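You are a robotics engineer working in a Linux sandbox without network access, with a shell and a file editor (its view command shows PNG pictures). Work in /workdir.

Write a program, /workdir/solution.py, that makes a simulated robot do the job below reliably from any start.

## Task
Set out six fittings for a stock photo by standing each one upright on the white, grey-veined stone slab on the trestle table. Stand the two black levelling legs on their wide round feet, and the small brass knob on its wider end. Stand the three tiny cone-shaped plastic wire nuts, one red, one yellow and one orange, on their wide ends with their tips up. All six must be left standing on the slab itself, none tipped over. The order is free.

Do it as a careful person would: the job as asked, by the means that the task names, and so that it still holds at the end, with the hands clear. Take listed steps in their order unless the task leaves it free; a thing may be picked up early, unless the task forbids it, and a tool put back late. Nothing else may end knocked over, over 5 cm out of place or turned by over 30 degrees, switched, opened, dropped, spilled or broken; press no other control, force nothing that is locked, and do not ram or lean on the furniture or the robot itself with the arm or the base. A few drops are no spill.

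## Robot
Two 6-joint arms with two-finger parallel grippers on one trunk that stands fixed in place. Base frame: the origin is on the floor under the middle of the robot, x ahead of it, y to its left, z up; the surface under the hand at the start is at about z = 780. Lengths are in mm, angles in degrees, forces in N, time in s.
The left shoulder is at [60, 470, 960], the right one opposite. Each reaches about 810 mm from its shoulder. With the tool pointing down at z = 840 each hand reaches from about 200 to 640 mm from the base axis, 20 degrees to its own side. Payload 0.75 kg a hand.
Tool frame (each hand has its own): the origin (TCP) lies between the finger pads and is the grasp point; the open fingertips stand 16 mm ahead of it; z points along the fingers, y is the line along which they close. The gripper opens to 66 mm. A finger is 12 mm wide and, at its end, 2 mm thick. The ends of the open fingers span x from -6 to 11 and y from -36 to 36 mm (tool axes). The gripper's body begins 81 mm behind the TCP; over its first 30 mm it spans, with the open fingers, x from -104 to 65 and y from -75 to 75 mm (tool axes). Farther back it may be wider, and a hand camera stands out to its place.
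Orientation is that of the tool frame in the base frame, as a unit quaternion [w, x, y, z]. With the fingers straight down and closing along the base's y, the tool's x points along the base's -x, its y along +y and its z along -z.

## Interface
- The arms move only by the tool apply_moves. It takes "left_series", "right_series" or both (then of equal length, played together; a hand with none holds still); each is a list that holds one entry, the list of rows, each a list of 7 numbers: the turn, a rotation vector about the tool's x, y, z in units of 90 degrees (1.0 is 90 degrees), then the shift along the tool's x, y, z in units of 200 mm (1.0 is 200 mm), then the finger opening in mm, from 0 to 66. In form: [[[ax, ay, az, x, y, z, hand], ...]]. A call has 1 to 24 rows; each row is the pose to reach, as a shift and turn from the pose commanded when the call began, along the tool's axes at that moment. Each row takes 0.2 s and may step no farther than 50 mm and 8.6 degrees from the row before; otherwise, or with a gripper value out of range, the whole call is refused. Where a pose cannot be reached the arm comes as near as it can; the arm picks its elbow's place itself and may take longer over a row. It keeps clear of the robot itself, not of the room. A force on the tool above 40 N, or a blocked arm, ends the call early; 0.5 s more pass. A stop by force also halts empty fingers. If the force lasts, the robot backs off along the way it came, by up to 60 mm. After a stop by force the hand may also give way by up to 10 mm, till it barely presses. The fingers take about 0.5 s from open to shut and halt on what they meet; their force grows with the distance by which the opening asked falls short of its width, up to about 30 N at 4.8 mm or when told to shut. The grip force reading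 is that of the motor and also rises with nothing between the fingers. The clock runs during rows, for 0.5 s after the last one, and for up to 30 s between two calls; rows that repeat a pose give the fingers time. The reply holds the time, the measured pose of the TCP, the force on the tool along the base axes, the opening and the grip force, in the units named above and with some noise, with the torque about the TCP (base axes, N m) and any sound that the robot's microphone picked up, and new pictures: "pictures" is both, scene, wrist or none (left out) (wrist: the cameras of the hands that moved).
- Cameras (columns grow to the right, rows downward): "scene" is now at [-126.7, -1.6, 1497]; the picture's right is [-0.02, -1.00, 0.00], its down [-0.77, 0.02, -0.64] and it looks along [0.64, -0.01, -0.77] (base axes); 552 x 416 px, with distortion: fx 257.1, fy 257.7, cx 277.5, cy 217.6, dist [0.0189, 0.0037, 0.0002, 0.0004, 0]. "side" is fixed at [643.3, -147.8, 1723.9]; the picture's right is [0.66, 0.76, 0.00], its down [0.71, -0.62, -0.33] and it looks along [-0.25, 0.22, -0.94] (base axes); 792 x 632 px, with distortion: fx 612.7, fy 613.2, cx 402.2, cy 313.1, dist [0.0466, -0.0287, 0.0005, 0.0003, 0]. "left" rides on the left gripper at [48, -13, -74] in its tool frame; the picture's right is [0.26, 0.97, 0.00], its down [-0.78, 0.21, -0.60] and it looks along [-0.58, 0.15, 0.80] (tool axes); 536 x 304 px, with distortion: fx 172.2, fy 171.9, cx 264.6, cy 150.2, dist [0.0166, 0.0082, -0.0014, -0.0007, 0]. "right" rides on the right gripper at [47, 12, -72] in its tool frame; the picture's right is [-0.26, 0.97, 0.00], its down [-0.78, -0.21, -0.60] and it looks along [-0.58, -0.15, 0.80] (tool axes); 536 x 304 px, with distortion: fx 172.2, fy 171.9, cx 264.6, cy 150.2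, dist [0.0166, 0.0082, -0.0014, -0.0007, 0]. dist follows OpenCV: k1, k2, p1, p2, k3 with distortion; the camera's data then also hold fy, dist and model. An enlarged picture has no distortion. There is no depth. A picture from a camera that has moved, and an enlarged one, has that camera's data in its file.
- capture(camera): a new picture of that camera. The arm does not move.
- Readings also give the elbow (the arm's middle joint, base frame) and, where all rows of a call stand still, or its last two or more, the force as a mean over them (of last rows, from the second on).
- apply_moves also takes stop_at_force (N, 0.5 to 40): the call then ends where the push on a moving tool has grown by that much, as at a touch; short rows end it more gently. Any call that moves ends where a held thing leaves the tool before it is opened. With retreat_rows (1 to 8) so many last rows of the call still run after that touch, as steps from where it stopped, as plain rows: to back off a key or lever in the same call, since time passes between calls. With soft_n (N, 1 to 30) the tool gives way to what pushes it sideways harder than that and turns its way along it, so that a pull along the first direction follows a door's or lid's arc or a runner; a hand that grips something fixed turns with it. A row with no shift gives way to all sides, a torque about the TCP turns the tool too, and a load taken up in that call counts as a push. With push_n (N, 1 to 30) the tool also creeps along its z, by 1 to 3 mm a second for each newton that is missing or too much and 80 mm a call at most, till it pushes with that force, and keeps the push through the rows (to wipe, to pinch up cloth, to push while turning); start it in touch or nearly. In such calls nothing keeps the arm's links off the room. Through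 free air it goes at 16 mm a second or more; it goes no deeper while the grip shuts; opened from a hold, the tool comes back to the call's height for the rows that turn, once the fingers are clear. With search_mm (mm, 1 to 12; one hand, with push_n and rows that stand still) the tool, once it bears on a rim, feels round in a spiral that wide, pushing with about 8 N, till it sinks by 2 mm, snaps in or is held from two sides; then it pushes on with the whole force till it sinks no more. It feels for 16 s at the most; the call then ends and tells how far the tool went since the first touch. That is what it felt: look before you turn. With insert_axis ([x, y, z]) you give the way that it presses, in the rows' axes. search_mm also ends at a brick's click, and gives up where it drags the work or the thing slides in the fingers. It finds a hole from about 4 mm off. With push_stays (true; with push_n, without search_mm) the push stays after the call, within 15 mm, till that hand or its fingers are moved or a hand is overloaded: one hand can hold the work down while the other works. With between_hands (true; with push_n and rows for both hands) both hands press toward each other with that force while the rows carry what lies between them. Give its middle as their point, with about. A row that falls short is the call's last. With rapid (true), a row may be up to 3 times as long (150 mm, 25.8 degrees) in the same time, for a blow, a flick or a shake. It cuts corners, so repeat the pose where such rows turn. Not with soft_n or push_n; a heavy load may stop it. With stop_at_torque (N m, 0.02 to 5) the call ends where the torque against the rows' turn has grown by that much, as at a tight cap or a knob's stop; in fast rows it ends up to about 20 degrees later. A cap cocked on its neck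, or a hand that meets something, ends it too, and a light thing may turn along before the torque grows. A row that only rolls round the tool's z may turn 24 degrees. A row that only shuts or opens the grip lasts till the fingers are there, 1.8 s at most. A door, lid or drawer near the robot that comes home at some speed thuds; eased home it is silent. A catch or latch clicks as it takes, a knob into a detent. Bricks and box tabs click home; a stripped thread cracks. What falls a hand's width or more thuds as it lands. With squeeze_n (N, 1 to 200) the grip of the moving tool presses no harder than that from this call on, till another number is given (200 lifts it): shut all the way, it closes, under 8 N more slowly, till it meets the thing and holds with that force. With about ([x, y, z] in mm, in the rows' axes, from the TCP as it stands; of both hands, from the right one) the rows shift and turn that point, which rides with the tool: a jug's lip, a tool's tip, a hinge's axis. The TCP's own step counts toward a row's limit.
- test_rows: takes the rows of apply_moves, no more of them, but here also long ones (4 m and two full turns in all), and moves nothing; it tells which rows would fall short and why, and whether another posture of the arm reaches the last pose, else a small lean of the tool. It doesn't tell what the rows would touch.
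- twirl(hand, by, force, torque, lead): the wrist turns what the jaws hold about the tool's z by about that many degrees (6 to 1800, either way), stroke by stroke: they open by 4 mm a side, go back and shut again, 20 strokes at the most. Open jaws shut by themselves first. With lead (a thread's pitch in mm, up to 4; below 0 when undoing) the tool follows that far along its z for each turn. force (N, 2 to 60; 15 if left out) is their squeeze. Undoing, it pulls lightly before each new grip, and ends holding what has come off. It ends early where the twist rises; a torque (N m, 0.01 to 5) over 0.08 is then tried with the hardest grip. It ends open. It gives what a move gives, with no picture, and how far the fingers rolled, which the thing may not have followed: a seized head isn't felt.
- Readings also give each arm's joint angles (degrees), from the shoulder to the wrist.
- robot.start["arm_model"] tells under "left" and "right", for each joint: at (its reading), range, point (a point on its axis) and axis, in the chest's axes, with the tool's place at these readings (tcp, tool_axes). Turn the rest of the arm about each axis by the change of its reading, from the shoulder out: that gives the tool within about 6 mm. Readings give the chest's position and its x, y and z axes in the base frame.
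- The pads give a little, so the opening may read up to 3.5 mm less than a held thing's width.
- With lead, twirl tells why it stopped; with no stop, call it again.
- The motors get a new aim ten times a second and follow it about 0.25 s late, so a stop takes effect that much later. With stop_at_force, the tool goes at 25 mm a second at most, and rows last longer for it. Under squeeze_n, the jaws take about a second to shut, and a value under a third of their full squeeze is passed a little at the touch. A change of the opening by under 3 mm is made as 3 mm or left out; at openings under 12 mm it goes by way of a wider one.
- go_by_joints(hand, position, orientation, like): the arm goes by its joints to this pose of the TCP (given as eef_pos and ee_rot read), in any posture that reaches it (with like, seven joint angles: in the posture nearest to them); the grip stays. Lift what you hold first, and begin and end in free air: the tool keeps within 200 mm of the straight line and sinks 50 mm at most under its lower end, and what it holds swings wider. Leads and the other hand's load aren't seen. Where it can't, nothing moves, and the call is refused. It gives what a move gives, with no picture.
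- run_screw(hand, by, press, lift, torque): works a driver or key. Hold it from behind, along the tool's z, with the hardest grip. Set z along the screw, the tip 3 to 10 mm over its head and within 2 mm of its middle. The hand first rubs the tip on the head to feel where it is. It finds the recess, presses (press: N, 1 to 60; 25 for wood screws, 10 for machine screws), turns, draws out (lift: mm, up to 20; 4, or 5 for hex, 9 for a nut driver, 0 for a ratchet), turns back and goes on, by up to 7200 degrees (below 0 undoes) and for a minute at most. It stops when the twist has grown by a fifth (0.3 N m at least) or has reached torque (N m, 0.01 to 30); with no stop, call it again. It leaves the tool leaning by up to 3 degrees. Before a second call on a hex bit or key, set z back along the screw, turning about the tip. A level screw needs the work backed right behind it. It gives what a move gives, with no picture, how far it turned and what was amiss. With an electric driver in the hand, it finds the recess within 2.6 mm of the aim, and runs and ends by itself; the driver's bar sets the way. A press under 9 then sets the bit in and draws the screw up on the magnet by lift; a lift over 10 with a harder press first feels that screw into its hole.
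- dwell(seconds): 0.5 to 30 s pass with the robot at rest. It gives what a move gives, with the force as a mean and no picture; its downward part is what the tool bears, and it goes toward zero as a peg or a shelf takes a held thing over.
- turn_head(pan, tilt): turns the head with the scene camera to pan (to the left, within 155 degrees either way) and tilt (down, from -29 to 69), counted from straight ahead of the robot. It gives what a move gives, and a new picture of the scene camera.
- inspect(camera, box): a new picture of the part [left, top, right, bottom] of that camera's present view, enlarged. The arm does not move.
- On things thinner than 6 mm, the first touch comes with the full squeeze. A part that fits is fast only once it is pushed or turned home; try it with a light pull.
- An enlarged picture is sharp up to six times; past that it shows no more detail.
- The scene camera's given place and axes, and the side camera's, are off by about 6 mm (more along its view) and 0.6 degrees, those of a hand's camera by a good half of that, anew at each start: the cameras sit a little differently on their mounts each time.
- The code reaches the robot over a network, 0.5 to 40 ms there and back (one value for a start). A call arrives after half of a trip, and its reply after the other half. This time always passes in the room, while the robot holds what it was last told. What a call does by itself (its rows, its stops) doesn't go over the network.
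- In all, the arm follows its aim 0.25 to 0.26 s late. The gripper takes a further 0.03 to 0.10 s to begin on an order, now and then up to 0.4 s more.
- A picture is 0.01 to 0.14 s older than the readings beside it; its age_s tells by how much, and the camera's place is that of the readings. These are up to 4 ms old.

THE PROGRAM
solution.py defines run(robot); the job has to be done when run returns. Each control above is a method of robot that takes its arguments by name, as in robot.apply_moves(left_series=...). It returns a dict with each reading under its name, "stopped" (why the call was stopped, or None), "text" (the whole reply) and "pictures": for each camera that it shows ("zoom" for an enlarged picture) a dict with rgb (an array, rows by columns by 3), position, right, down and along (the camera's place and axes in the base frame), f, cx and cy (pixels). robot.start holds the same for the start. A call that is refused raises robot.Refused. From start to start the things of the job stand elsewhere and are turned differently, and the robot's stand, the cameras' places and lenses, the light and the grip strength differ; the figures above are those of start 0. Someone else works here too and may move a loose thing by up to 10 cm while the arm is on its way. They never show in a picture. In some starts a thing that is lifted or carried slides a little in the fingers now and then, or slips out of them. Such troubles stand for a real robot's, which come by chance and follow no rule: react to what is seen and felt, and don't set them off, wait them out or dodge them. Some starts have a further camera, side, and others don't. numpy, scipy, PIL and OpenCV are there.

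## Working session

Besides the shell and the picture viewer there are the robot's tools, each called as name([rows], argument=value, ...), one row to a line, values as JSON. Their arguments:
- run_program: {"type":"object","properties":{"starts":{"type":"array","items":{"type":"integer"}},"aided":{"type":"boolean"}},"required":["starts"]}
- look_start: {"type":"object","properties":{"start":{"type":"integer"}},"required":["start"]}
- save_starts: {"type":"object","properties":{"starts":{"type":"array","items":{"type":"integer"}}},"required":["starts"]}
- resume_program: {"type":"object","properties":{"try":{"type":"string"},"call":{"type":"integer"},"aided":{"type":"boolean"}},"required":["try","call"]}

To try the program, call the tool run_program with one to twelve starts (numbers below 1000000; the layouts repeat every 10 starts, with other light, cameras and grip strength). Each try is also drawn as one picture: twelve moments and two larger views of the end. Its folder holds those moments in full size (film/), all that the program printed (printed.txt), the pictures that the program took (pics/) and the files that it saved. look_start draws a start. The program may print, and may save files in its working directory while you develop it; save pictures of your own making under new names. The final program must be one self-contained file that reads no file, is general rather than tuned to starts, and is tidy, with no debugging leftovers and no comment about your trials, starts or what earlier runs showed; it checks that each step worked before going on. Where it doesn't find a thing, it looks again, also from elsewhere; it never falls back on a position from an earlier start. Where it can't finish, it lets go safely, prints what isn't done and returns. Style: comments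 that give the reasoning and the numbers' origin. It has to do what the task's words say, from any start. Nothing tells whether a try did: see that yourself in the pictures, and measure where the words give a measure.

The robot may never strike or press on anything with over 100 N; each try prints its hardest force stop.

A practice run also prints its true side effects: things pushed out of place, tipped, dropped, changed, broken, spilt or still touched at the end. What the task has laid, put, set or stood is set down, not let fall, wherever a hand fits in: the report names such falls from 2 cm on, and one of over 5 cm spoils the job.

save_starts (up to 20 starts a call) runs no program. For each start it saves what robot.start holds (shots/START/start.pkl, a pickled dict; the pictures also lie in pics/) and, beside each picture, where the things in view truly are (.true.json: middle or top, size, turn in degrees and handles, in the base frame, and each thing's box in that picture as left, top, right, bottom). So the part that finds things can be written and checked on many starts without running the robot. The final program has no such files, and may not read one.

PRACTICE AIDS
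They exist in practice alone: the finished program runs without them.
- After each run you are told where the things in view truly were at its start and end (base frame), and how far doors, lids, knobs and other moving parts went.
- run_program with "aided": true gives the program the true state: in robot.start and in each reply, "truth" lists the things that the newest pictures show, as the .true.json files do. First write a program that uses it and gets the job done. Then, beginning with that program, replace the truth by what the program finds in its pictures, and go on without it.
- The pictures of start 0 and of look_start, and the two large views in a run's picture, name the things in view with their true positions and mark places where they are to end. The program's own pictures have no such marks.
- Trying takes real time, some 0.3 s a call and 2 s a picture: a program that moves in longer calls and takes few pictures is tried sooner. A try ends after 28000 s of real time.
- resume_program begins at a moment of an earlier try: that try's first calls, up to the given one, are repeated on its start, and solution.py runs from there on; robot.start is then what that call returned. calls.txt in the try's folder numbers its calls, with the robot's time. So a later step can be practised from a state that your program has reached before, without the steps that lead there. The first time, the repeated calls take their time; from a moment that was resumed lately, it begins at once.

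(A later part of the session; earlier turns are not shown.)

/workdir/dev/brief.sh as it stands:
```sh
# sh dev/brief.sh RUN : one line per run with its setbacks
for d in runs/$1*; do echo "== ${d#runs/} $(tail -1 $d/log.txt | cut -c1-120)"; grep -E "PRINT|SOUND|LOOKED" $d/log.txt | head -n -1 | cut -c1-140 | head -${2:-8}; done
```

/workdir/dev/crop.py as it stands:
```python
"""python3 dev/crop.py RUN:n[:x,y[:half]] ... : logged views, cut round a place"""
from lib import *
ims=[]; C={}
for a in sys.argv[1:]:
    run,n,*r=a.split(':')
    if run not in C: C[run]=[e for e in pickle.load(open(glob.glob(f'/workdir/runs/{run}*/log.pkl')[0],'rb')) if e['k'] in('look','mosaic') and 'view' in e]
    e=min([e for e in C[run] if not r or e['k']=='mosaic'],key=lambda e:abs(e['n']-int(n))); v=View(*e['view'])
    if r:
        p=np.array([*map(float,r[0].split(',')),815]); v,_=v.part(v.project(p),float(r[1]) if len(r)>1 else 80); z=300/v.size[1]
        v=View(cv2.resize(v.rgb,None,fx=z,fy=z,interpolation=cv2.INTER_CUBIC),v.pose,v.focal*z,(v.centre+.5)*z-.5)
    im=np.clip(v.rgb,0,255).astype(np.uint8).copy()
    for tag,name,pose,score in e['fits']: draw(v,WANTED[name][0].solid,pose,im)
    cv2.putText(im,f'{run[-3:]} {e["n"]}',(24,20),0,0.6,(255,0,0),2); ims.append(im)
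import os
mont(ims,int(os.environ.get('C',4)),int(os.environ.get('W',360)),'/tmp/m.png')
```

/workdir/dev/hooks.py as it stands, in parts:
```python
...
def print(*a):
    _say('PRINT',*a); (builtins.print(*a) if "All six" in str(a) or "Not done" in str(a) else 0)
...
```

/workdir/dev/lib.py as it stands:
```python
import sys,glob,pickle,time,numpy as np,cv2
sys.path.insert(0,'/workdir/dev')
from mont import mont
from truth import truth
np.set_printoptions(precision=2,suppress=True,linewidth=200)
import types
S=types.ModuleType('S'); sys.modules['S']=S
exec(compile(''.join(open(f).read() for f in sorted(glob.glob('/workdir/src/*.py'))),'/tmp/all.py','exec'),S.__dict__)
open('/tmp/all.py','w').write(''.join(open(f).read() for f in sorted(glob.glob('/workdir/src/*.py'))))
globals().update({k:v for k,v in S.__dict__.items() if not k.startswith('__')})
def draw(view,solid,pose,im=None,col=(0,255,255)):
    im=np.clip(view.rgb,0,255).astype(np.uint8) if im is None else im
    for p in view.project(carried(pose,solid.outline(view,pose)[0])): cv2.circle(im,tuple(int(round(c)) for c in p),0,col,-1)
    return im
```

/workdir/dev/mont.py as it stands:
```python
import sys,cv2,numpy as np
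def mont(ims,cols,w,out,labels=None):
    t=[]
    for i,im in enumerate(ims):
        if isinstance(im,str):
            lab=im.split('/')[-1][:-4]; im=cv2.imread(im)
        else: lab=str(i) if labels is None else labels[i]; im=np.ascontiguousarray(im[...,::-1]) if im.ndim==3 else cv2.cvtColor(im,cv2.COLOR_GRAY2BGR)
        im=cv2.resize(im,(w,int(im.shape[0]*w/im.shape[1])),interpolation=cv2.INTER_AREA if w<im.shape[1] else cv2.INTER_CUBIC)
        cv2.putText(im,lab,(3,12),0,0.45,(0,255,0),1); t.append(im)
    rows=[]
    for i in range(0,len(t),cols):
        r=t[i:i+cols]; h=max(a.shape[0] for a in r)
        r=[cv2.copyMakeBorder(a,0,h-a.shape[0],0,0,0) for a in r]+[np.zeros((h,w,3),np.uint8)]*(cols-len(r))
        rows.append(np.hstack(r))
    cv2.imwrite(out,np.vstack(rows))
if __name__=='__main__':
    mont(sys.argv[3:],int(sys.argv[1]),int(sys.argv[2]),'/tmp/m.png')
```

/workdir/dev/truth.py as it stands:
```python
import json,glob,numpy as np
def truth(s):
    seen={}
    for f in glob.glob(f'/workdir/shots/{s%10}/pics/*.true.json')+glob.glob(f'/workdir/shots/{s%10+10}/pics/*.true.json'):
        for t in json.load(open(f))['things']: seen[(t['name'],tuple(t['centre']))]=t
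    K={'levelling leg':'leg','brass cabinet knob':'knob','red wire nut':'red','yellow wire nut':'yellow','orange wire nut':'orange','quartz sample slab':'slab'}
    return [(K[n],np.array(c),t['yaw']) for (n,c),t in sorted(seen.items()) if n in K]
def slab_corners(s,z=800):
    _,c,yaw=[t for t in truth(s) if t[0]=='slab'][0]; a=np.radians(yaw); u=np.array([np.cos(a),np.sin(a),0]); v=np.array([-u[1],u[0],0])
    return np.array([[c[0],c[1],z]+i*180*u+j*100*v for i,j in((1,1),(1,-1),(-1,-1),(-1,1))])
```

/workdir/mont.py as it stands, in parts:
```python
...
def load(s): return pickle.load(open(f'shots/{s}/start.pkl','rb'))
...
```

```bash
cd /workdir && sh dev/brief.sh 021; grep -n "lev" runs/021_start122/log.txt | grep -v SURVEY | cut -c1-200 | head; awk -F'[][|]' '$2>=37 && $2<=125' runs/021_start122/log.txt | grep -v "touch\|fingers [1-9]" | cut -c1-210
```

```text
== 021_start120 [309|306s] PRINT All six fittings stand on the slab.
[42|32s] PRINT the levelling leg is no longer before the fingers
[309|306s] LOOKED ROUND ['lev', 'bra', 'ora', 'lev', 'yel', 'red']
== 021_start121 [280|274s] PRINT All six fittings stand on the slab.
[280|274s] LOOKED ROUND ['lev', 'lev', 'bra', 'ora', 'red', 'yel']
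== 021_start122 [360|344s] PRINT Not done: levelling leg not standing on the slab
[87|71s] PRINT the levelling leg is no longer before the fingers
[148|134s] PRINT the levelling leg does not come to rest where it should
[352|344s] LOOKED ROUND ['lev', 'ora', 'yel', 'bra', 'red', 'lev']
[360|344s] LOOKED ROUND ['lev', 'ora', 'yel', 'bra', 'red', 'lev']
== 021_start123 [318|324s] PRINT All six fittings stand on the slab.
[42|32s] PRINT the levelling leg is no longer before the fingers
[318|324s] LOOKED ROUND ['lev', 'lev', 'bra', 'red', 'ora', 'yel']
== 021_start124 [296|288s] PRINT All six fittings stand on the slab.
[296|288s] LOOKED ROUND ['lev', 'bra', 'lev', 'ora', 'red', 'yel']
== 021_start125 [338|336s] PRINT All six fittings stand on the slab.
[147|145s] PRINT the levelling leg does not come to rest where it should
[338|336s] LOOKED ROUND ['lev', 'bra', 'lev', 'ora', 'yel', 'red']
== 021_start126 [309|310s] PRINT All six fittings stand on the slab.
[309|310s] LOOKED ROUND ['lev', 'lev', 'red', 'bra', 'ora', 'yel']
== 021_start127 [290|284s] PRINT All six fittings stand on the slab.
[290|284s] LOOKED ROUND ['lev', 'lev', 'yel', 'bra', 'ora', 'red']
== 021_start128 [321|320s] PRINT All six fittings stand on the slab.
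[42|31s] PRINT the levelling leg is no longer before the fingers
[321|320s] LOOKED ROUND ['yel', 'lev', 'lev', 'ora', 'bra', 'red']
== 021_start129 [311|305s] PRINT All six fittings stand on the slab.
[128|118s] PRINT stopped in row 1 (left hand): the held thing left the tool; the commanded pose is now the measured one
[311|305s] LOOKED ROUND ['lev', 'lev', 'red', 'yel', 'bra', 'ora']
7:[40|24s]   again lev raw [-1.9, 1.0, -2.2] [-0.2, 0.8, -1.0] 0.93 tilt 0.8 head 14 
8:[40|24s] MOVE levelling leg left lean 31/31 from [421.0, 352.0] to [648.0, 165.0, 800.0] q [33.0, 21.0, 110.0, -32.0, 62.0, 126.0] [27.0, 47.0, 58.0, 2.0, 44.0, 1.0] way 2
21:[73|60s]   again lev raw [-0.3, -0.6, -0.8] [-0.3, -0.6, -0.8] 0.97 tilt 0.6 head 85 
24:[85|68s]   again lev raw [-0.8, 0.5, -0.8] [-0.5, 0.1, -0.4] 0.93 tilt 0.2 head -5 
25:[85|68s] MOVE levelling leg left lean 31/31 from [359.0, 253.0] to [598.0, 72.0, 800.0] q [51.0, 19.0, 113.0, -31.0, 62.0, 127.0] [36.0, 48.0, 55.0, 3.0, 45.0, 0.0] way 2
26:[87|71s] PRINT the levelling leg is no longer before the fingers
29:[100|82s]   again lev raw [-0.3, 0.4, -0.8] [-0.1, 0.3, -0.6] 0.93 tilt 0.2 head -6 
30:[100|82s] MOVE levelling leg left lean 38/38 from [380.0, 299.0] to [615.0, 57.0, 800.0] q [46.0, 21.0, 113.0, -37.0, 65.0, 133.0] [36.0, 50.0, 55.0, 3.0, 37.0, -0.0] way 3
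43:[148|134s] PRINT the levelling leg does not come to rest where it should
114:[349|338s]   again lev raw [-1.1, 1.4, 0.2] [-0.9, 1.2, 0.5] 0.69 tilt 100.7 head 60 
[37|17s] SURVEY slab [640.0, 57.0] red(512,191)0.94 ora(336,-56)0.91 yel(556,-194)0.91 lev(359,252)0.91 lev(421,351)0.89 bra(459,-227)0.87
[40|24s]   again lev raw [-1.9, 1.0, -2.2] [-0.2, 0.8, -1.0] 0.93 tilt 0.8 head 14 
[40|24s] MOVE levelling leg left lean 31/31 from [421.0, 352.0] to [648.0, 165.0, 800.0] q [33.0, 21.0, 110.0, -32.0, 62.0, 126.0] [27.0, 47.0, 58.0, 2.0, 44.0, 1.0] way 2
[42|26s]   follow [0.6, 1.3, 0.1] 0.94 miss [-2.0, 3.3, 51.6] z 777.5 wing 15
[44|29s]   follow [0.5, 0.5, 0.2] 0.93 miss [-1.9, 1.4, 15.9] z 777.7 wing 15
[46|30s]   follow [0.1, 0.3, 0.0] 0.68 miss [-2.0, 2.1, 0.8] z 777.7 wing 16
[48|32s]   follow [0.0, 0.0, 0.1] 0.94 miss [0.3, -0.2, 15.6] z 778.0 wing 15
[50|34s]   follow [-0.1, -0.1, -0.0] 0.67 miss [-0.4, 0.2, -0.3] z 778.0 wing 16
[51|37s]   fingers 0 -> 26.1 15.9
[53|39s]   hold w 26.1 0.95 grip [-0.7, -0.1, -0.4] tilt 0.9 low 817.3 F [-3.2, 0.8, -0.8] 
[56|46s]   hold w 26.1 0.92 grip [-1.0, -0.1, 0.3] tilt 0.6 low 820.9 F [-15.2, 7.3, -4.0] 
[67|54s]   hold w 25.7 0.91 grip [-0.8, 0.1, -0.4] tilt 0.3 low 799.9 F [-15.6, 7.7, -4.3] 
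[73|60s]   again lev raw [-0.3, -0.6, -0.8] [-0.3, -0.6, -0.8] 0.97 tilt 0.6 head 85 
[82|62s] SURVEY slab [640.0, 57.0] red(512,191)0.94 lev*(644,163)0.92 yel(556,-194)0.92 lev(359,252)0.90 ora(336,-56)0.90 bra(459,-227)0.89
[85|68s]   again lev raw [-0.8, 0.5, -0.8] [-0.5, 0.1, -0.4] 0.93 tilt 0.2 head -5 
[85|68s] MOVE levelling leg left lean 31/31 from [359.0, 253.0] to [598.0, 72.0, 800.0] q [51.0, 19.0, 113.0, -31.0, 62.0, 127.0] [36.0, 48.0, 55.0, 3.0, 45.0, 0.0] way 2
[87|71s] PRINT the levelling leg is no longer before the fingers
[97|75s] SURVEY slab [640.0, 57.0] red(512,191)0.95 lev*(644,163)0.92 yel(556,-194)0.91 ora(336,-56)0.91 lev(380,299)0.91 bra(459,-227)0.89
[100|82s]   again lev raw [-0.3, 0.4, -0.8] [-0.1, 0.3, -0.6] 0.93 tilt 0.2 head -6 
[100|82s] MOVE levelling leg left lean 38/38 from [380.0, 299.0] to [615.0, 57.0, 800.0] q [46.0, 21.0, 113.0, -37.0, 65.0, 133.0] [36.0, 50.0, 55.0, 3.0, 37.0, -0.0] way 3
[102|85s]   follow [0.0, 0.8, 0.3] 0.94 miss [-1.4, 3.9, 50.5] z 777.9 wing 27
[104|87s]   follow [-0.1, 0.2, 0.4] 0.76 miss [-1.7, 2.2, 15.8] z 778.4 wing 26
[106|89s]   follow [-0.0, 0.4, 0.0] 0.88 miss [0.2, 2.0, 0.5] z 778.4 wing 24
[107|92s]   fingers 0 -> 27.1 12.6
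[109|94s]   hold w 23.4 0.50 grip [-0.1, -0.4, 0.6] tilt 0.8 low 816.5 F [1.2, -1.5, -2.6] 
[111|98s]   hold w 23.4 0.43 grip [0.6, 0.3, 1.5] tilt 3.9 low 812.9 F [-0.9, 1.4, -1.4] 
[113|102s]   hold w 23.8 0.26 grip [1.2, 0.8, 1.4] tilt 5.5 low 814.3 F [6.6, -4.5, -0.8] 
```

```bash
cd /workdir && p(){ awk -F'[][|]' -v a=$2 -v b=$3 '$2>=a && $2<=b' runs/021_start$1/log.txt | cut -c1-200; echo; }; p 122 113 165; p 125 82 160; cd dev; python3 - <<'E'
from lib import *
L=[e for e in pickle.load(open('/workdir/runs/021_start122/log.pkl','rb')) if e['k']=='look' and 100<=e['n']<=150]
print([e['n'] for e in L])
E
C=3 W=440 python3 crop.py 021_start122:106 021_start122:109 021_start122:111 021_start122:113 021_start122:125 021_start122:148
```

```text
[113|102s]   hold w 23.8 0.26 grip [1.2, 0.8, 1.4] tilt 5.5 low 814.3 F [6.6, -4.5, -0.8] 
[127|113s]   touch True z 864.0
[128|113s]   hold w 23.8 -0.09 grip [1.0, 0.4, -2.2] tilt 4.4 low 790.7 F [18.9, -14.3, -0.6] 
[131|121s]   hold w 23.8 0.07 grip [1.1, -0.7, -0.1] tilt 5.0 low 815.3 F [1.5, -1.9, -2.1] 
[147|134s]   touch False z 839.3
[148|134s]   hold w 23.8 -0.09 grip [2.0, -1.0, -2.5] tilt 6.0 low 765.0 F [-6.3, 8.8, -2.0] 
[148|134s] PRINT the levelling leg does not come to rest where it should

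[82|70s]   again bra raw [4.4, -1.3, 0.2] [2.3, -2.0, -0.7] 0.88 tilt 0.3 head 125 
[82|70s] MOVE brass knob left lean 45/45 from [507.0, -90.0] to [662.0, 106.0, 800.0] q [52.0, 60.0, 49.0, 1.0, 24.0, -2.0] [32.0, 55.0, 56.0, 1.0, 22.0, -1.0] way 2
[84|74s]   follow [-0.1, 0.1, -0.1] 0.79 miss [1.3, 2.4, 51.5] z 779.0 wing -44
[86|77s]   follow [0.2, 0.1, 0.2] 0.81 miss [1.1, -0.9, 16.0] z 778.9 wing -44
[88|79s]   follow [0.1, 0.1, -0.2] 0.83 miss [0.1, -0.4, 0.8] z 778.7 wing -43
[89|81s]   fingers 0 -> 16.8 14.2
[91|84s]   hold w 16.8 0.86 grip [-0.3, 0.2, 2.0] tilt 6.3 low 815.6 F [-0.7, 0.9, -1.1] 
[93|89s]   hold w 16.8 0.86 grip [0.2, 0.4, 1.0] tilt 4.3 low 814.3 F [1.5, -1.4, -1.5] 
[103|97s]   touch True z 832.7
[104|97s]   hold w 16.8 0.82 grip [0.4, 0.2, 0.1] tilt 1.0 low 798.6 F [20.1, -14.3, -1.3] 
[106|99s]   fingers 22 -> 21.9 0.1
[107|100s]   fingers 42 -> 41.9 0.1
[110|105s]   again bra raw [0.3, -0.5, -0.0] [0.3, -0.5, -0.0] 0.85 tilt 0.3 head 169 
[119|107s] SURVEY slab [637.0, 197.0] lev*(642,305)0.93 red(364,245)0.92 lev(487,332)0.90 ora(308,74)0.88 yel(353,39)0.88 bra*(662,107)0.83
[121|114s]   fingers 51 -> 50.8 0.1
[122|114s]   again lev raw [-0.1, 0.3, -0.5] [-0.0, 0.2, -0.5] 0.93 tilt 0.1 head 157 
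[122|114s] MOVE levelling leg left lean 24/24 from [487.0, 332.0] to [612.0, 182.0, 800.0] q [19.0, 16.0, 114.0, 1.0, 24.0, -1.0] [29.0, 44.0, 60.0, 1.0, 50.0, -2.0] way 2
[124|117s]   follow [-0.0, -0.4, -0.0] 0.94 miss [1.6, -0.6, 50.7] z 779.1 wing -76
[126|119s]   follow [0.1, 0.2, -0.1] 0.75 miss [-0.2, 0.3, 16.5] z 779.1 wing -77
[128|121s]   follow [-0.1, -0.2, -0.1] 0.86 miss [-1.0, -0.5, -0.4] z 779.0 wing -78
[129|124s]   fingers 0 -> 23.7 13.7
[131|126s]   hold w 23.7 0.39 grip [0.8, 0.3, 0.0] tilt 1.7 low 812.2 F [1.8, 0.3, -2.0] 
[133|131s]   hold w 23.7 0.17 grip [2.4, 2.1, 0.4] tilt 2.3 low 817.2 F [-10.7, 6.4, -2.5] 
[138|135s]   touch True z 889.0
[139|135s]   hold w 23.7 0.22 grip [3.4, 1.9, 1.0] tilt 2.3 low 812.3 F [7.9, -3.1, 0.2] 
[141|140s]   hold w 23.7 0.18 grip [4.5, 2.6, 0.4] tilt 4.6 low 808.5 F [0.3, -0.3, -4.4] 
[146|145s]   touch True z 869.0
[147|145s]   hold w 23.7 0.22 grip [4.3, 2.7, 1.0] tilt 6.8 low 790.1 F [7.2, -3.2, 0.9] 
[147|145s] PRINT the levelling leg does not come to rest where it should
[151|148s]   touch True z 868.7
[152|149s]   fingers 29 -> 28.5 0.0
[153|150s]   fingers 48 -> 47.6 0.0

[100, 102, 104, 106, 109, 111, 113, 128, 131, 148]
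```

View /tmp/m.png

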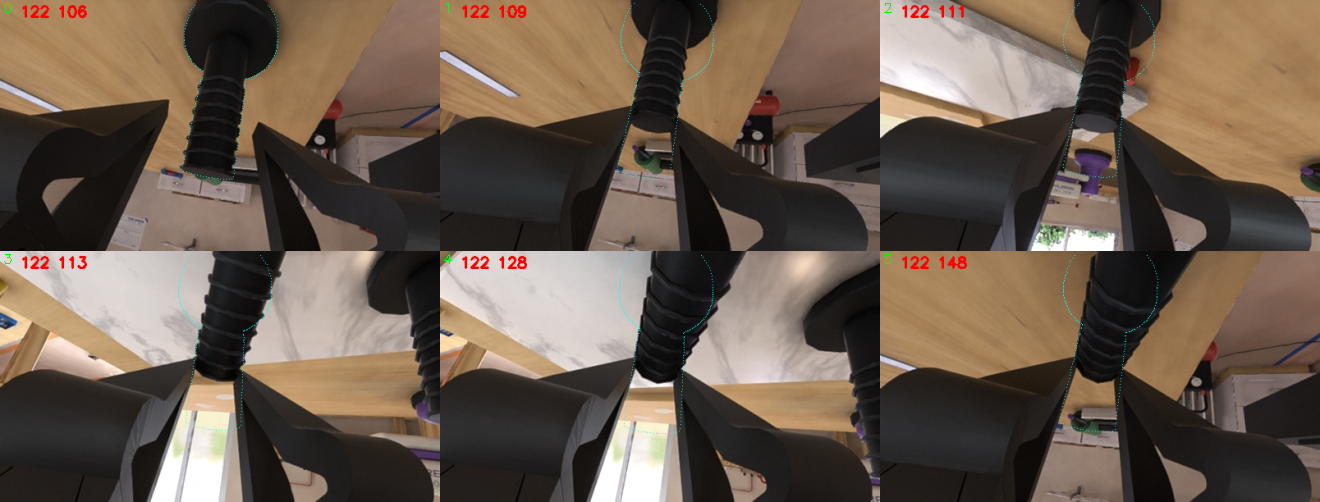

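```bash
cd /workdir && cat > dev/t_hold.py <<'E'
import re,glob,sys,numpy as np
S={}
for f in sorted(sum((glob.glob(f'/workdir/runs/{a}*/log.txt') for a in sys.argv[1:]),[])):
    for blk in open(f).read().split('MOVE ')[1:]:
        name=blk.split(' lean')[0]; kind=name.split()[-2]; blk=blk.split('SURVEY')[0]
        h=re.findall(r'\[(\d+)\|\d+s\]   hold w ([\d.]+) ([-\d.]+) grip (\[.*?\]) tilt ([\d.]+) low ([\d.]+)',blk)
        g=re.findall(r'fingers 0 -> ([\d.]+) ([\d.]+)',blk)
        if not g: continue
        S.setdefault(kind,[]).extend(float(x[2]) for x in h)
        left='left the tool' in blk or 'slipped out' in blk
        if left or h and (min(float(x[2]) for x in h)<0.6 or max(np.linalg.norm(eval(x[3])) for x in h)>4):
            print(f.split('/')[-2],name[:22],'grip',g[0],'LEFT' if left else '',[(int(x[0]),float(x[1]),float(x[2]),round(float(np.linalg.norm(eval(x[3]))),1),round(float(x[4]))) for x in h])
for k,v in S.items(): print(k,len(v),np.percentile(v,[1,5,10,50]).round(2))
E
python3 dev/t_hold.py 016 017 018 019 020 021 | cut -c1-260; awk -F'[][|]' '$2>=118 && $2<=142' runs/021_start129/log.txt | cut -c1-170
```

```text
018_start102 levelling leg left grip ('26.8', '16.0') LEFT [(49, 26.7, 0.97, 1.2, 1)]
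018_start106 red wire nut right grip ('11.3', '10.1')  [(177, 11.3, 0.95, 8.1, 3), (179, 11.3, 0.96, 1.0, 2), (189, 11.3, 0.96, 1.3, 1)]
018_start108 red wire nut right grip ('12.6', '10.0')  [(191, 12.6, 0.93, 3.0, 3), (193, 12.6, 0.96, 2.8, 9), (195, 12.6, 0.94, 4.0, 6), (209, 12.2, 0.9, 4.6, 6)]
018_start109 levelling leg left grip ('23.8', '13.7')  [(93, 23.6, 0.76, 0.5, 0), (95, 23.6, 0.97, 10.1, 0), (106, 23.6, 0.98, 10.6, 1)]
019_start112 yellow wire nut right grip ('16.8', '6.8')  [(162, 16.8, 0.87, 0.5, 99), (165, 16.8, 0.85, 2.0, 13), (176, 16.8, 0.5, 0.9, 2)]
019_start116 orange wire nut left grip ('11.6', '10.2')  [(346, 11.6, 0.85, 9.0, 5), (348, 11.6, 0.85, 9.6, 8), (361, 11.3, 0.87, 9.5, 9)]
019_start118 brass knob right grip ('27.3', '13.4')  [(366, 27.3, 0.86, 8.9, 100), (368, 27.3, 0.96, 9.6, 94), (378, 27.3, 0.97, 9.6, 93)]
020_start110 red wire nut left grip ('15.6', '7.3') LEFT []
020_start110 red wire nut left grip ('15.9', '6.3') LEFT []
020_start112 orange wire nut left grip ('11.9', '7.8')  [(177, 11.5, 0.53, 1.2, 2), (180, 11.5, 0.92, 1.3, 2)]
020_start112 brass knob right grip ('15.7', '16.4')  [(261, 15.7, 0.89, 3.1, 1), (263, 15.7, 0.95, 6.5, 2), (272, 15.7, 0.95, 7.0, 2)]
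020_start112 yellow wire nut right grip ('24.5', '7.5')  [(310, 24.5, 0.93, 5.4, 101), (312, 24.5, 0.83, 5.5, 100), (323, 24.5, 0.82, 5.4, 101)]
020_start112 red wire nut left grip ('23.8', '8.1')  [(477, 23.8, 0.99, 4.9, 96), (479, 23.4, 0.95, 4.6, 94), (490, 23.8, 0.97, 4.5, 99)]
020_start118 yellow wire nut right grip ('10.8', '9.3') LEFT []
020_start118 red wire nut right grip ('16.8', '7.8')  [(363, 16.8, 0.94, 1.8, 102), (365, 16.8, 0.97, 4.0, 18), (376, 16.6, 0.46, 5.6, 16)]
021_start121 levelling leg right grip ('24.6', '12.9')  [(49, 24.4, 0.95, 1.0, 1), (51, 24.4, 0.54, 0.9, 1), (61, 24.4, 0.67, 0.7, 1)]
021_start122 levelling leg left grip ('27.1', '12.6')  [(109, 23.4, 0.5, 0.7, 1), (111, 23.4, 0.43, 1.6, 4), (113, 23.8, 0.26, 2.0, 6), (128, 23.8, -0.09, 2.4, 4), (131, 23.8, 0.07, 1.3, 5), (148, 23.8, -0.09, 3.4, 6)]
021_start125 levelling leg left grip ('23.7', '13.7')  [(131, 23.7, 0.39, 0.9, 2), (133, 23.7, 0.17, 3.2, 2), (139, 23.7, 0.22, 4.0, 2), (141, 23.7, 0.18, 5.2, 5), (147, 23.7, 0.22, 5.2, 7)]
021_start128 orange wire nut right grip ('11.2', '9.5')  [(202, 11.2, 0.96, 7.2, 7), (204, 11.2, 0.89, 2.1, 2), (206, 11.2, 0.89, 1.9, 2), (219, 11.2, 0.9, 2.5, 1)]
021_start129 levelling leg left grip ('23.6', '15.2')  [(49, 23.6, 0.96, 0.2, 1), (51, 23.6, 0.95, 0.4, 1), (53, 23.6, 0.97, 12.1, 0), (63, 23.6, 0.98, 12.9, 1)]
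leg 172 [0.02 0.41 0.7  0.94]
nut 264 [0.57 0.74 0.81 0.95]
knob 95 [0.64 0.81 0.82 0.9 ]
[119|107s]   fingers 38 -> 38.2 0.1
[120|107s]   again yel raw [0.4, -1.6, -0.6] [0.4, -0.8, -0.6] 0.98 tilt 0.2 head -68 
[120|107s] MOVE yellow wire nut left lean 24/24 from [434.0, -17.0] to [522.0, 40.0, 800.0] q [58.0, 55.0, 54.0, -24.0, 57.0, 51.0] [44.0, 52.0, 56.0, -3.0, 50.0, -4.0] w
[122|110s]   follow [-0.7, -0.3, -0.5] 0.99 miss [2.4, -0.6, 50.6] z 778.4 wing -3
[124|113s]   follow [0.4, -0.2, -0.2] 0.99 miss [1.9, 0.2, 19.9] z 778.5 wing -3
[126|115s]   follow [-0.2, -0.2, 0.3] 0.98 miss [0.3, 0.5, 1.1] z 778.8 wing -3
[127|118s] STOPPED stopped in row 1 (left hand): the held thing left the tool; the commanded pose is now the measured one
[128|118s] PRINT stopped in row 1 (left hand): the held thing left the tool; the commanded pose is now the measured one
[138|124s] SURVEY slab [568.0, 153.0] ora(351,-86)0.95 lev*(542,169)0.95 yel(447,-12)0.93 lev*(575,265)0.93 red(319,178)0.93 bra(400,-111)0.87
[140|131s]   fingers 38 -> 38.0 0.1
[141|131s]   again red raw [1.2, 1.2, 0.4] [0.8, 0.9, 0.6] 0.95 tilt 0.5 head -97 
[141|131s] MOVE red wire nut left lean 8/8 from [321.0, 180.0] to [505.0, 296.0, 800.0] q [45.0, 24.0, 111.0, 7.0, 44.0, -75.0] [22.0, 33.0, 90.0, -0.0, 52.0, -27.0] way 
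```

```bash
cd /workdir && python3 dev/t_hold.py 009 010 011 012 013 014 015 | grep "lev\|^leg" | cut -c1-240; grep -h "fingers 0" -B6 runs/009_start0/log.txt | grep "MOVE\|fingers 0" | cut -c1-60 | head -6; cd dev; python3 - <<'E'
from lib import *
for run,lo,hi in (('021_start122',105,114),('021_start125',127,134),('021_start129',47,54),('018_start109',90,96)):
    print(run)
    for e in pickle.load(open(f'/workdir/runs/{run}/log.pkl','rb')):
        if e['k']=='call' and lo<=e['n']<=hi:
            r=e['rep']; s='left'; print('  ',e['n'],len(e['kw'].get('left_series',[[]])[0]),'t',r['t'],r[s+'_eef_pos'],'w',r[s+'_gripper_width'],'g',r[s+'_gripper_force'],'F',r[s+'_contact_force'],[l for l in r['text'].split('\n') if 'heard' in l])
E
```

```text
009_start3 levelling leg left grip ('26.7', '12.7')  [(91, 26.7, 0.96, 1.2, 2), (94, 26.7, 0.56, 0.6, 2), (104, 26.7, 0.8, 0.9, 2)]
009_start5 levelling leg left grip ('25.0', '12.9')  [(133, 24.2, 0.8, 4.1, 1), (135, 24.2, 0.95, 14.2, 1), (145, 23.9, 0.95, 15.0, 0)]
009_start9 levelling leg left grip ('23.7', '15.4')  [(292, 23.7, 0.96, 2.8, 4), (295, 23.7, 0.94, 6.4, 3), (306, 23.7, 0.94, 6.2, 4)]
leg 89 [0.65 0.76 0.8  0.94]
[40|35s] MOVE levelling leg left lean 24/24 from [431.0, 263
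[47|45s]   fingers 0 -> 23.8 12.8
[79|78s] MOVE levelling leg left lean 24/24 from [637.0, 378
[86|87s]   fingers 0 -> 27.1 12.9
[118|118s] MOVE brass knob right lean 31/31 from [523.0, -19
[125|129s]   fingers 0 -> 15.8 14.8
021_start122
   105 6 t 88.9 [372.7, 302.1, 848.4] w 50.8 g 0.1 F [-6.1, 7.1, -1.4] []
   107 6 t 91.8 [372.8, 301.9, 848.5] w 27.1 g 12.6 F [0.2, -0.5, -0.2] []
   108 9 t 94.1 [373.3, 300.0, 886.5] w 23.4 g 16.2 F [1.2, -1.5, -2.6] []
   110 16 t 97.9 [460.8, 156.7, 886.4] w 23.4 g 15.7 F [-0.9, 1.4, -1.4] []
   112 17 t 101.9 [609.5, 66.8, 894.9] w 23.8 g 15.9 F [6.6, -4.5, -0.8] []
   114 4 t 103.5 [609.4, 66.6, 890.6] w 23.8 g 15.5 F [10.2, -7.3, -0.7] []
021_start125
   127 6 t 121.1 [489.3, 320.3, 856.2] w 50.8 g 0.0 F [-3.0, 1.6, -0.6] []
   129 6 t 123.9 [489.5, 320.5, 856.3] w 23.7 g 13.7 F [3.0, -0.9, 0.0] []
   130 9 t 126.2 [488.8, 321.1, 891.3] w 23.7 g 14.0 F [1.8, 0.3, -2.0] []
   132 19 t 130.6 [610.6, 166.2, 898.4] w 23.7 g 13.8 F [-10.7, 6.4, -2.5] []
   134 5 t 132.3 [613.3, 164.6, 894.9] w 23.7 g 13.8 F [10.6, -6.0, 4.6] []
021_start129
   47 6 t 34.7 [336.0, 484.8, 853.7] w 23.6 g 15.2 F [-1.4, -0.2, 0.5] []
   48 9 t 37.1 [336.1, 486.7, 887.8] w 23.6 g 15.9 F [6.8, -0.1, -1.5] []
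   50 20 t 41.7 [509.6, 371.3, 890.5] w 23.6 g 15.3 F [-3.6, 1.3, -0.7] []
   52 20 t 46.2 [550.6, 168.3, 891.2] w 23.6 g 15.3 F [-4.2, 2.2, -1.1] []
   54 3 t 47.4 [552.5, 167.6, 895.4] w 23.6 g 15.1 F [-16.6, 10.6, -5.4] []
018_start109
   91 6 t 94.8 [409.0, 334.1, 850.4] w 23.8 g 13.7 F [-2.5, 0.9, -0.6] []
   92 9 t 97.1 [409.4, 336.2, 886.2] w 23.6 g 14.0 F [7.1, -1.7, -1.8] []
   94 22 t 102.1 [547.2, 152.2, 888.3] w 23.6 g 13.4 F [1.8, -1.6, -0.8] []
   96 3 t 103.3 [548.8, 151.0, 891.3] w 23.6 g 13.5 F [9.7, -8.5, 1.5] []
```

```bash
cd /workdir && cat > dev/mk_replay.py <<'E'
"""python3 dev/mk_replay.py SQUEEZE : a solution.py that replays logged calls with another squeeze"""
import pickle,sys
J={}
for run,lo,hi in (('021_start122',107,112),('021_start125',129,132),('021_start129',47,52)):
    L=[e for e in pickle.load(open(f'/workdir/runs/{run}/log.pkl','rb')) if e['k']=='call' and lo<=e['n']<=hi]
    J[round(L[0]['rep']['left_eef_pos'][0])]=[e['kw'] for e in L]
open('/workdir/solution.py','w').write('''J=%r
def run(robot):
    x=robot.start['left_eef_pos'][0]
    for kw in J[min(J,key=lambda k:abs(k-x))]:
        if 'squeeze_n' in kw: kw['squeeze_n']=%s
        r=robot.apply_moves(**kw); t=robot.inspect(camera='left',box=[100,0,440,200])
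        L=[q for q in t['truth'] if 'leg' in q['name']]; q=min(L,key=lambda q:abs(q['centre'][0]-r['left_eef_pos'][0])+abs(q['centre'][1]-r['left_eef_pos'][1]))
        print(r['left_gripper_width'],r['left_gripper_force'],'dz %%.0f'%%(q['centre'][2]-r['left_eef_pos'][2]),'tilt',q.get('tilt'),r['stopped'])
'''%(J,sys.argv[1]))
E
python3 dev/mk_replay.py 30; sed -n '105,108p' runs/021_start122/calls.txt | cut -c1-120
```

```text
105 88.9 s apply_moves
106 88.9 s inspect
107 91.8 s apply_moves
108 94.1 s apply_moves
```

resume_program(try="021_start122", call=106, aided=true)

```text
start 122: the program ran to its end; ended at 101 s after 8 calls; force stops 0; side effects: leg tipped; leg is still touched; picture: runs/022_start122/film.png
truly, at the start (base frame, mm): levelling leg middle [359.0, 257.0, 825.0], turned 26.0 degrees; quartz sample slab middle [640.0, 60.0, 790.0], turned 90.0 degrees; levelling leg middle [422.0, 356.0, 825.0], turned -153.0 degrees; brass cabinet knob middle [457.0, -225.0, 794.0], turned -100.0 degrees; red wire nut middle [513.0, 195.0, 792.0], turned 48.0 degrees; yellow wire nut middle [555.0, -193.0, 792.0], turned 138.0 degrees; orange wire nut middle [335.0, -53.0, 792.0], turned -56.0 degrees; spare strip of brads middle [700.0, 360.0, 782.0], turned -180.0 degrees
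truly, at the end (base frame, mm): levelling leg middle [584.0, 77.0, 849.0], turned -109.0 degrees; quartz sample slab middle [640.0, 60.0, 790.0], turned 90.0 degrees; levelling leg middle [644.0, 166.0, 845.0], turned 107.0 degrees; brass cabinet knob middle [457.0, -225.0, 794.0], turned -100.0 degrees; red wire nut middle [513.0, 195.0, 792.0], turned 48.0 degrees; yellow wire nut middle [555.0, -193.0, 792.0], turned 138.0 degrees; orange wire nut middle [335.0, -53.0, 792.0], turned -56.0 degrees; orbit sander battery latch middle [874.0, 171.0, 898.0], turned to 0.0 degrees (shut 0.0, open 22.0); orbit sander battery middle [884.0, 226.0, 901.0], turned -100.0 degrees; spare strip of brads middle [700.0, 360.0, 782.0], turned -180.0 degrees; filled maple panel middle [900.0, -140.0, 789.0], turned 87.0 degrees; orbit sander middle [894.0, 284.0, 845.0], turned -100.0 degrees
truly, parts that move: magazine slide slides from 0 (shut) to 125 (open) mm: 0 at the start, 0 to 0 on the way, 0 at the end; safety nose slides from 0 (shut) to 6 (open) mm: -0 at the start, -0 to -0 on the way, -0 at the end; magazine catch turns from 0 (shut) to 90 (open) degrees: -0 at the start, -0 to -0 on the way, -0 at the end; nailer magazine slides from 0 (shut) to 0 (open) mm: -0 at the start, -0 to -0 on the way, -0 at the end; air coupler lock sleeve turns from 0 (shut) to 60 (open) degrees: 0 at the start, 0 to 0 on the way, 0 at the end; nailer trigger slides from 0 (shut) to 6 (open) mm: -0 at the start, -0 to -0 on the way, -0 at the end; orbit sander battery latch turns from 0 (shut) to 22 (open) degrees: 0 at the start, 0 to 0 on the way, 0 at the end; orbit sander switch turns from -25 (shut) to 25 (open) degrees: -25 at the start, -25 to -25 on the way, -25 at the end
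26.4 33.1 dz -24 tilt 0 None
25.7 33.2 dz -52 tilt 0 None
25.7 33.1 dz -54 tilt 0 None
23.1 32.6 dz -46 tilt 56 None
```

resume_program(try="021_start125", call=128, aided=true)

```text
start 125: the program ran to its end; ended at 130 s after 6 calls; force stops 0; side effects: leg is still touched; picture: runs/023_start125/film.png
truly, at the start (base frame, mm): levelling leg middle [493.0, 318.0, 825.0], turned 101.0 degrees; quartz sample slab middle [640.0, 182.0, 790.0], turned 90.0 degrees; levelling leg middle [349.0, 380.0, 825.0], turned 102.0 degrees; brass cabinet knob middle [505.0, -103.0, 794.0], turned -12.0 degrees; red wire nut middle [369.0, 233.0, 792.0], turned -111.0 degrees; yellow wire nut middle [356.0, 26.0, 792.0], turned -132.0 degrees; orange wire nut middle [311.0, 62.0, 792.0], turned -49.0 degrees; magazine slide middle [390.0, 619.0, 816.0], slid to 0.0 (shut 0.0, open 125.0); magazine catch middle [324.0, 631.0, 816.0], turned to -0.0 degrees (shut 0.0, open 90.0); nailer magazine middle [410.0, 619.0, 795.0], slid to -0.0 (shut 0.0, open 0.0); safety nose middle [519.0, 586.0, 810.0], slid to -0.0 (shut 0.0, open 6.0); air hose coupler middle [348.0, 750.0, 854.0], turned -90.0 degrees; air coupler lock sleeve middle [348.0, 750.0, 853.0], turned to 0.0 degrees (shut 0.0, open 60.0); nailer trigger middle [466.0, 710.0, 809.0], slid to -0.0 (shut 0.0, open 6.0); brad nailer middle [439.0, 688.0, 808.0], turned -90.0 degrees; spare strip of brads middle [700.0, 482.0, 782.0], turned -180.0 degrees
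truly, at the end (base frame, mm): levelling leg middle [598.0, 175.0, 855.0], turned 88.0 degrees; quartz sample slab middle [640.0, 182.0, 790.0], turned 90.0 degrees; levelling leg middle [647.0, 289.0, 845.0], turned 103.0 degrees; brass cabinet knob middle [664.0, 91.0, 814.0], turned 8.0 degrees; red wire nut middle [369.0, 233.0, 792.0], turned -111.0 degrees; yellow wire nut middle [356.0, 26.0, 792.0], turned -132.0 degrees; orange wire nut middle [311.0, 62.0, 792.0], turned -49.0 degrees; orbit sander battery middle [884.0, 226.0, 901.0], turned -100.0 degrees; orbit sander middle [894.0, 284.0, 845.0], turned -100.0 degrees; spare strip of brads middle [700.0, 482.0, 782.0], turned -180.0 degrees; filled maple panel middle [900.0, -18.0, 789.0], turned 87.0 degrees; safety nose middle [519.0, 586.0, 810.0], slid to -0.0 (shut 0.0, open 6.0)
truly, parts that move: magazine slide slides from 0 (shut) to 125 (open) mm: 0 at the start, 0 to 0 on the way, 0 at the end; magazine catch turns from 0 (shut) to 90 (open) degrees: -0 at the start, -0 to -0 on the way, -0 at the end; nailer magazine slides from 0 (shut) to 0 (open) mm: -0 at the start, -0 to -0 on the way, -0 at the end; safety nose slides from 0 (shut) to 6 (open) mm: -0 at the start, -0 to -0 on the way, -0 at the end; air coupler lock sleeve turns from 0 (shut) to 60 (open) degrees: 0 at the start, 0 to 0 on the way, 0 at the end; nailer trigger slides from 0 (shut) to 6 (open) mm: -0 at the start, -0 to -0 on the way, -0 at the end; orbit sander battery latch turns from 0 (shut) to 22 (open) degrees: 0 at the start, 0 to 0 on the way, 0 at the end
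23.5 23.7 dz -32 tilt 0 None
23.5 23.8 dz -46 tilt 0 None
23.5 23.5 dz -41 tilt 34 None
```

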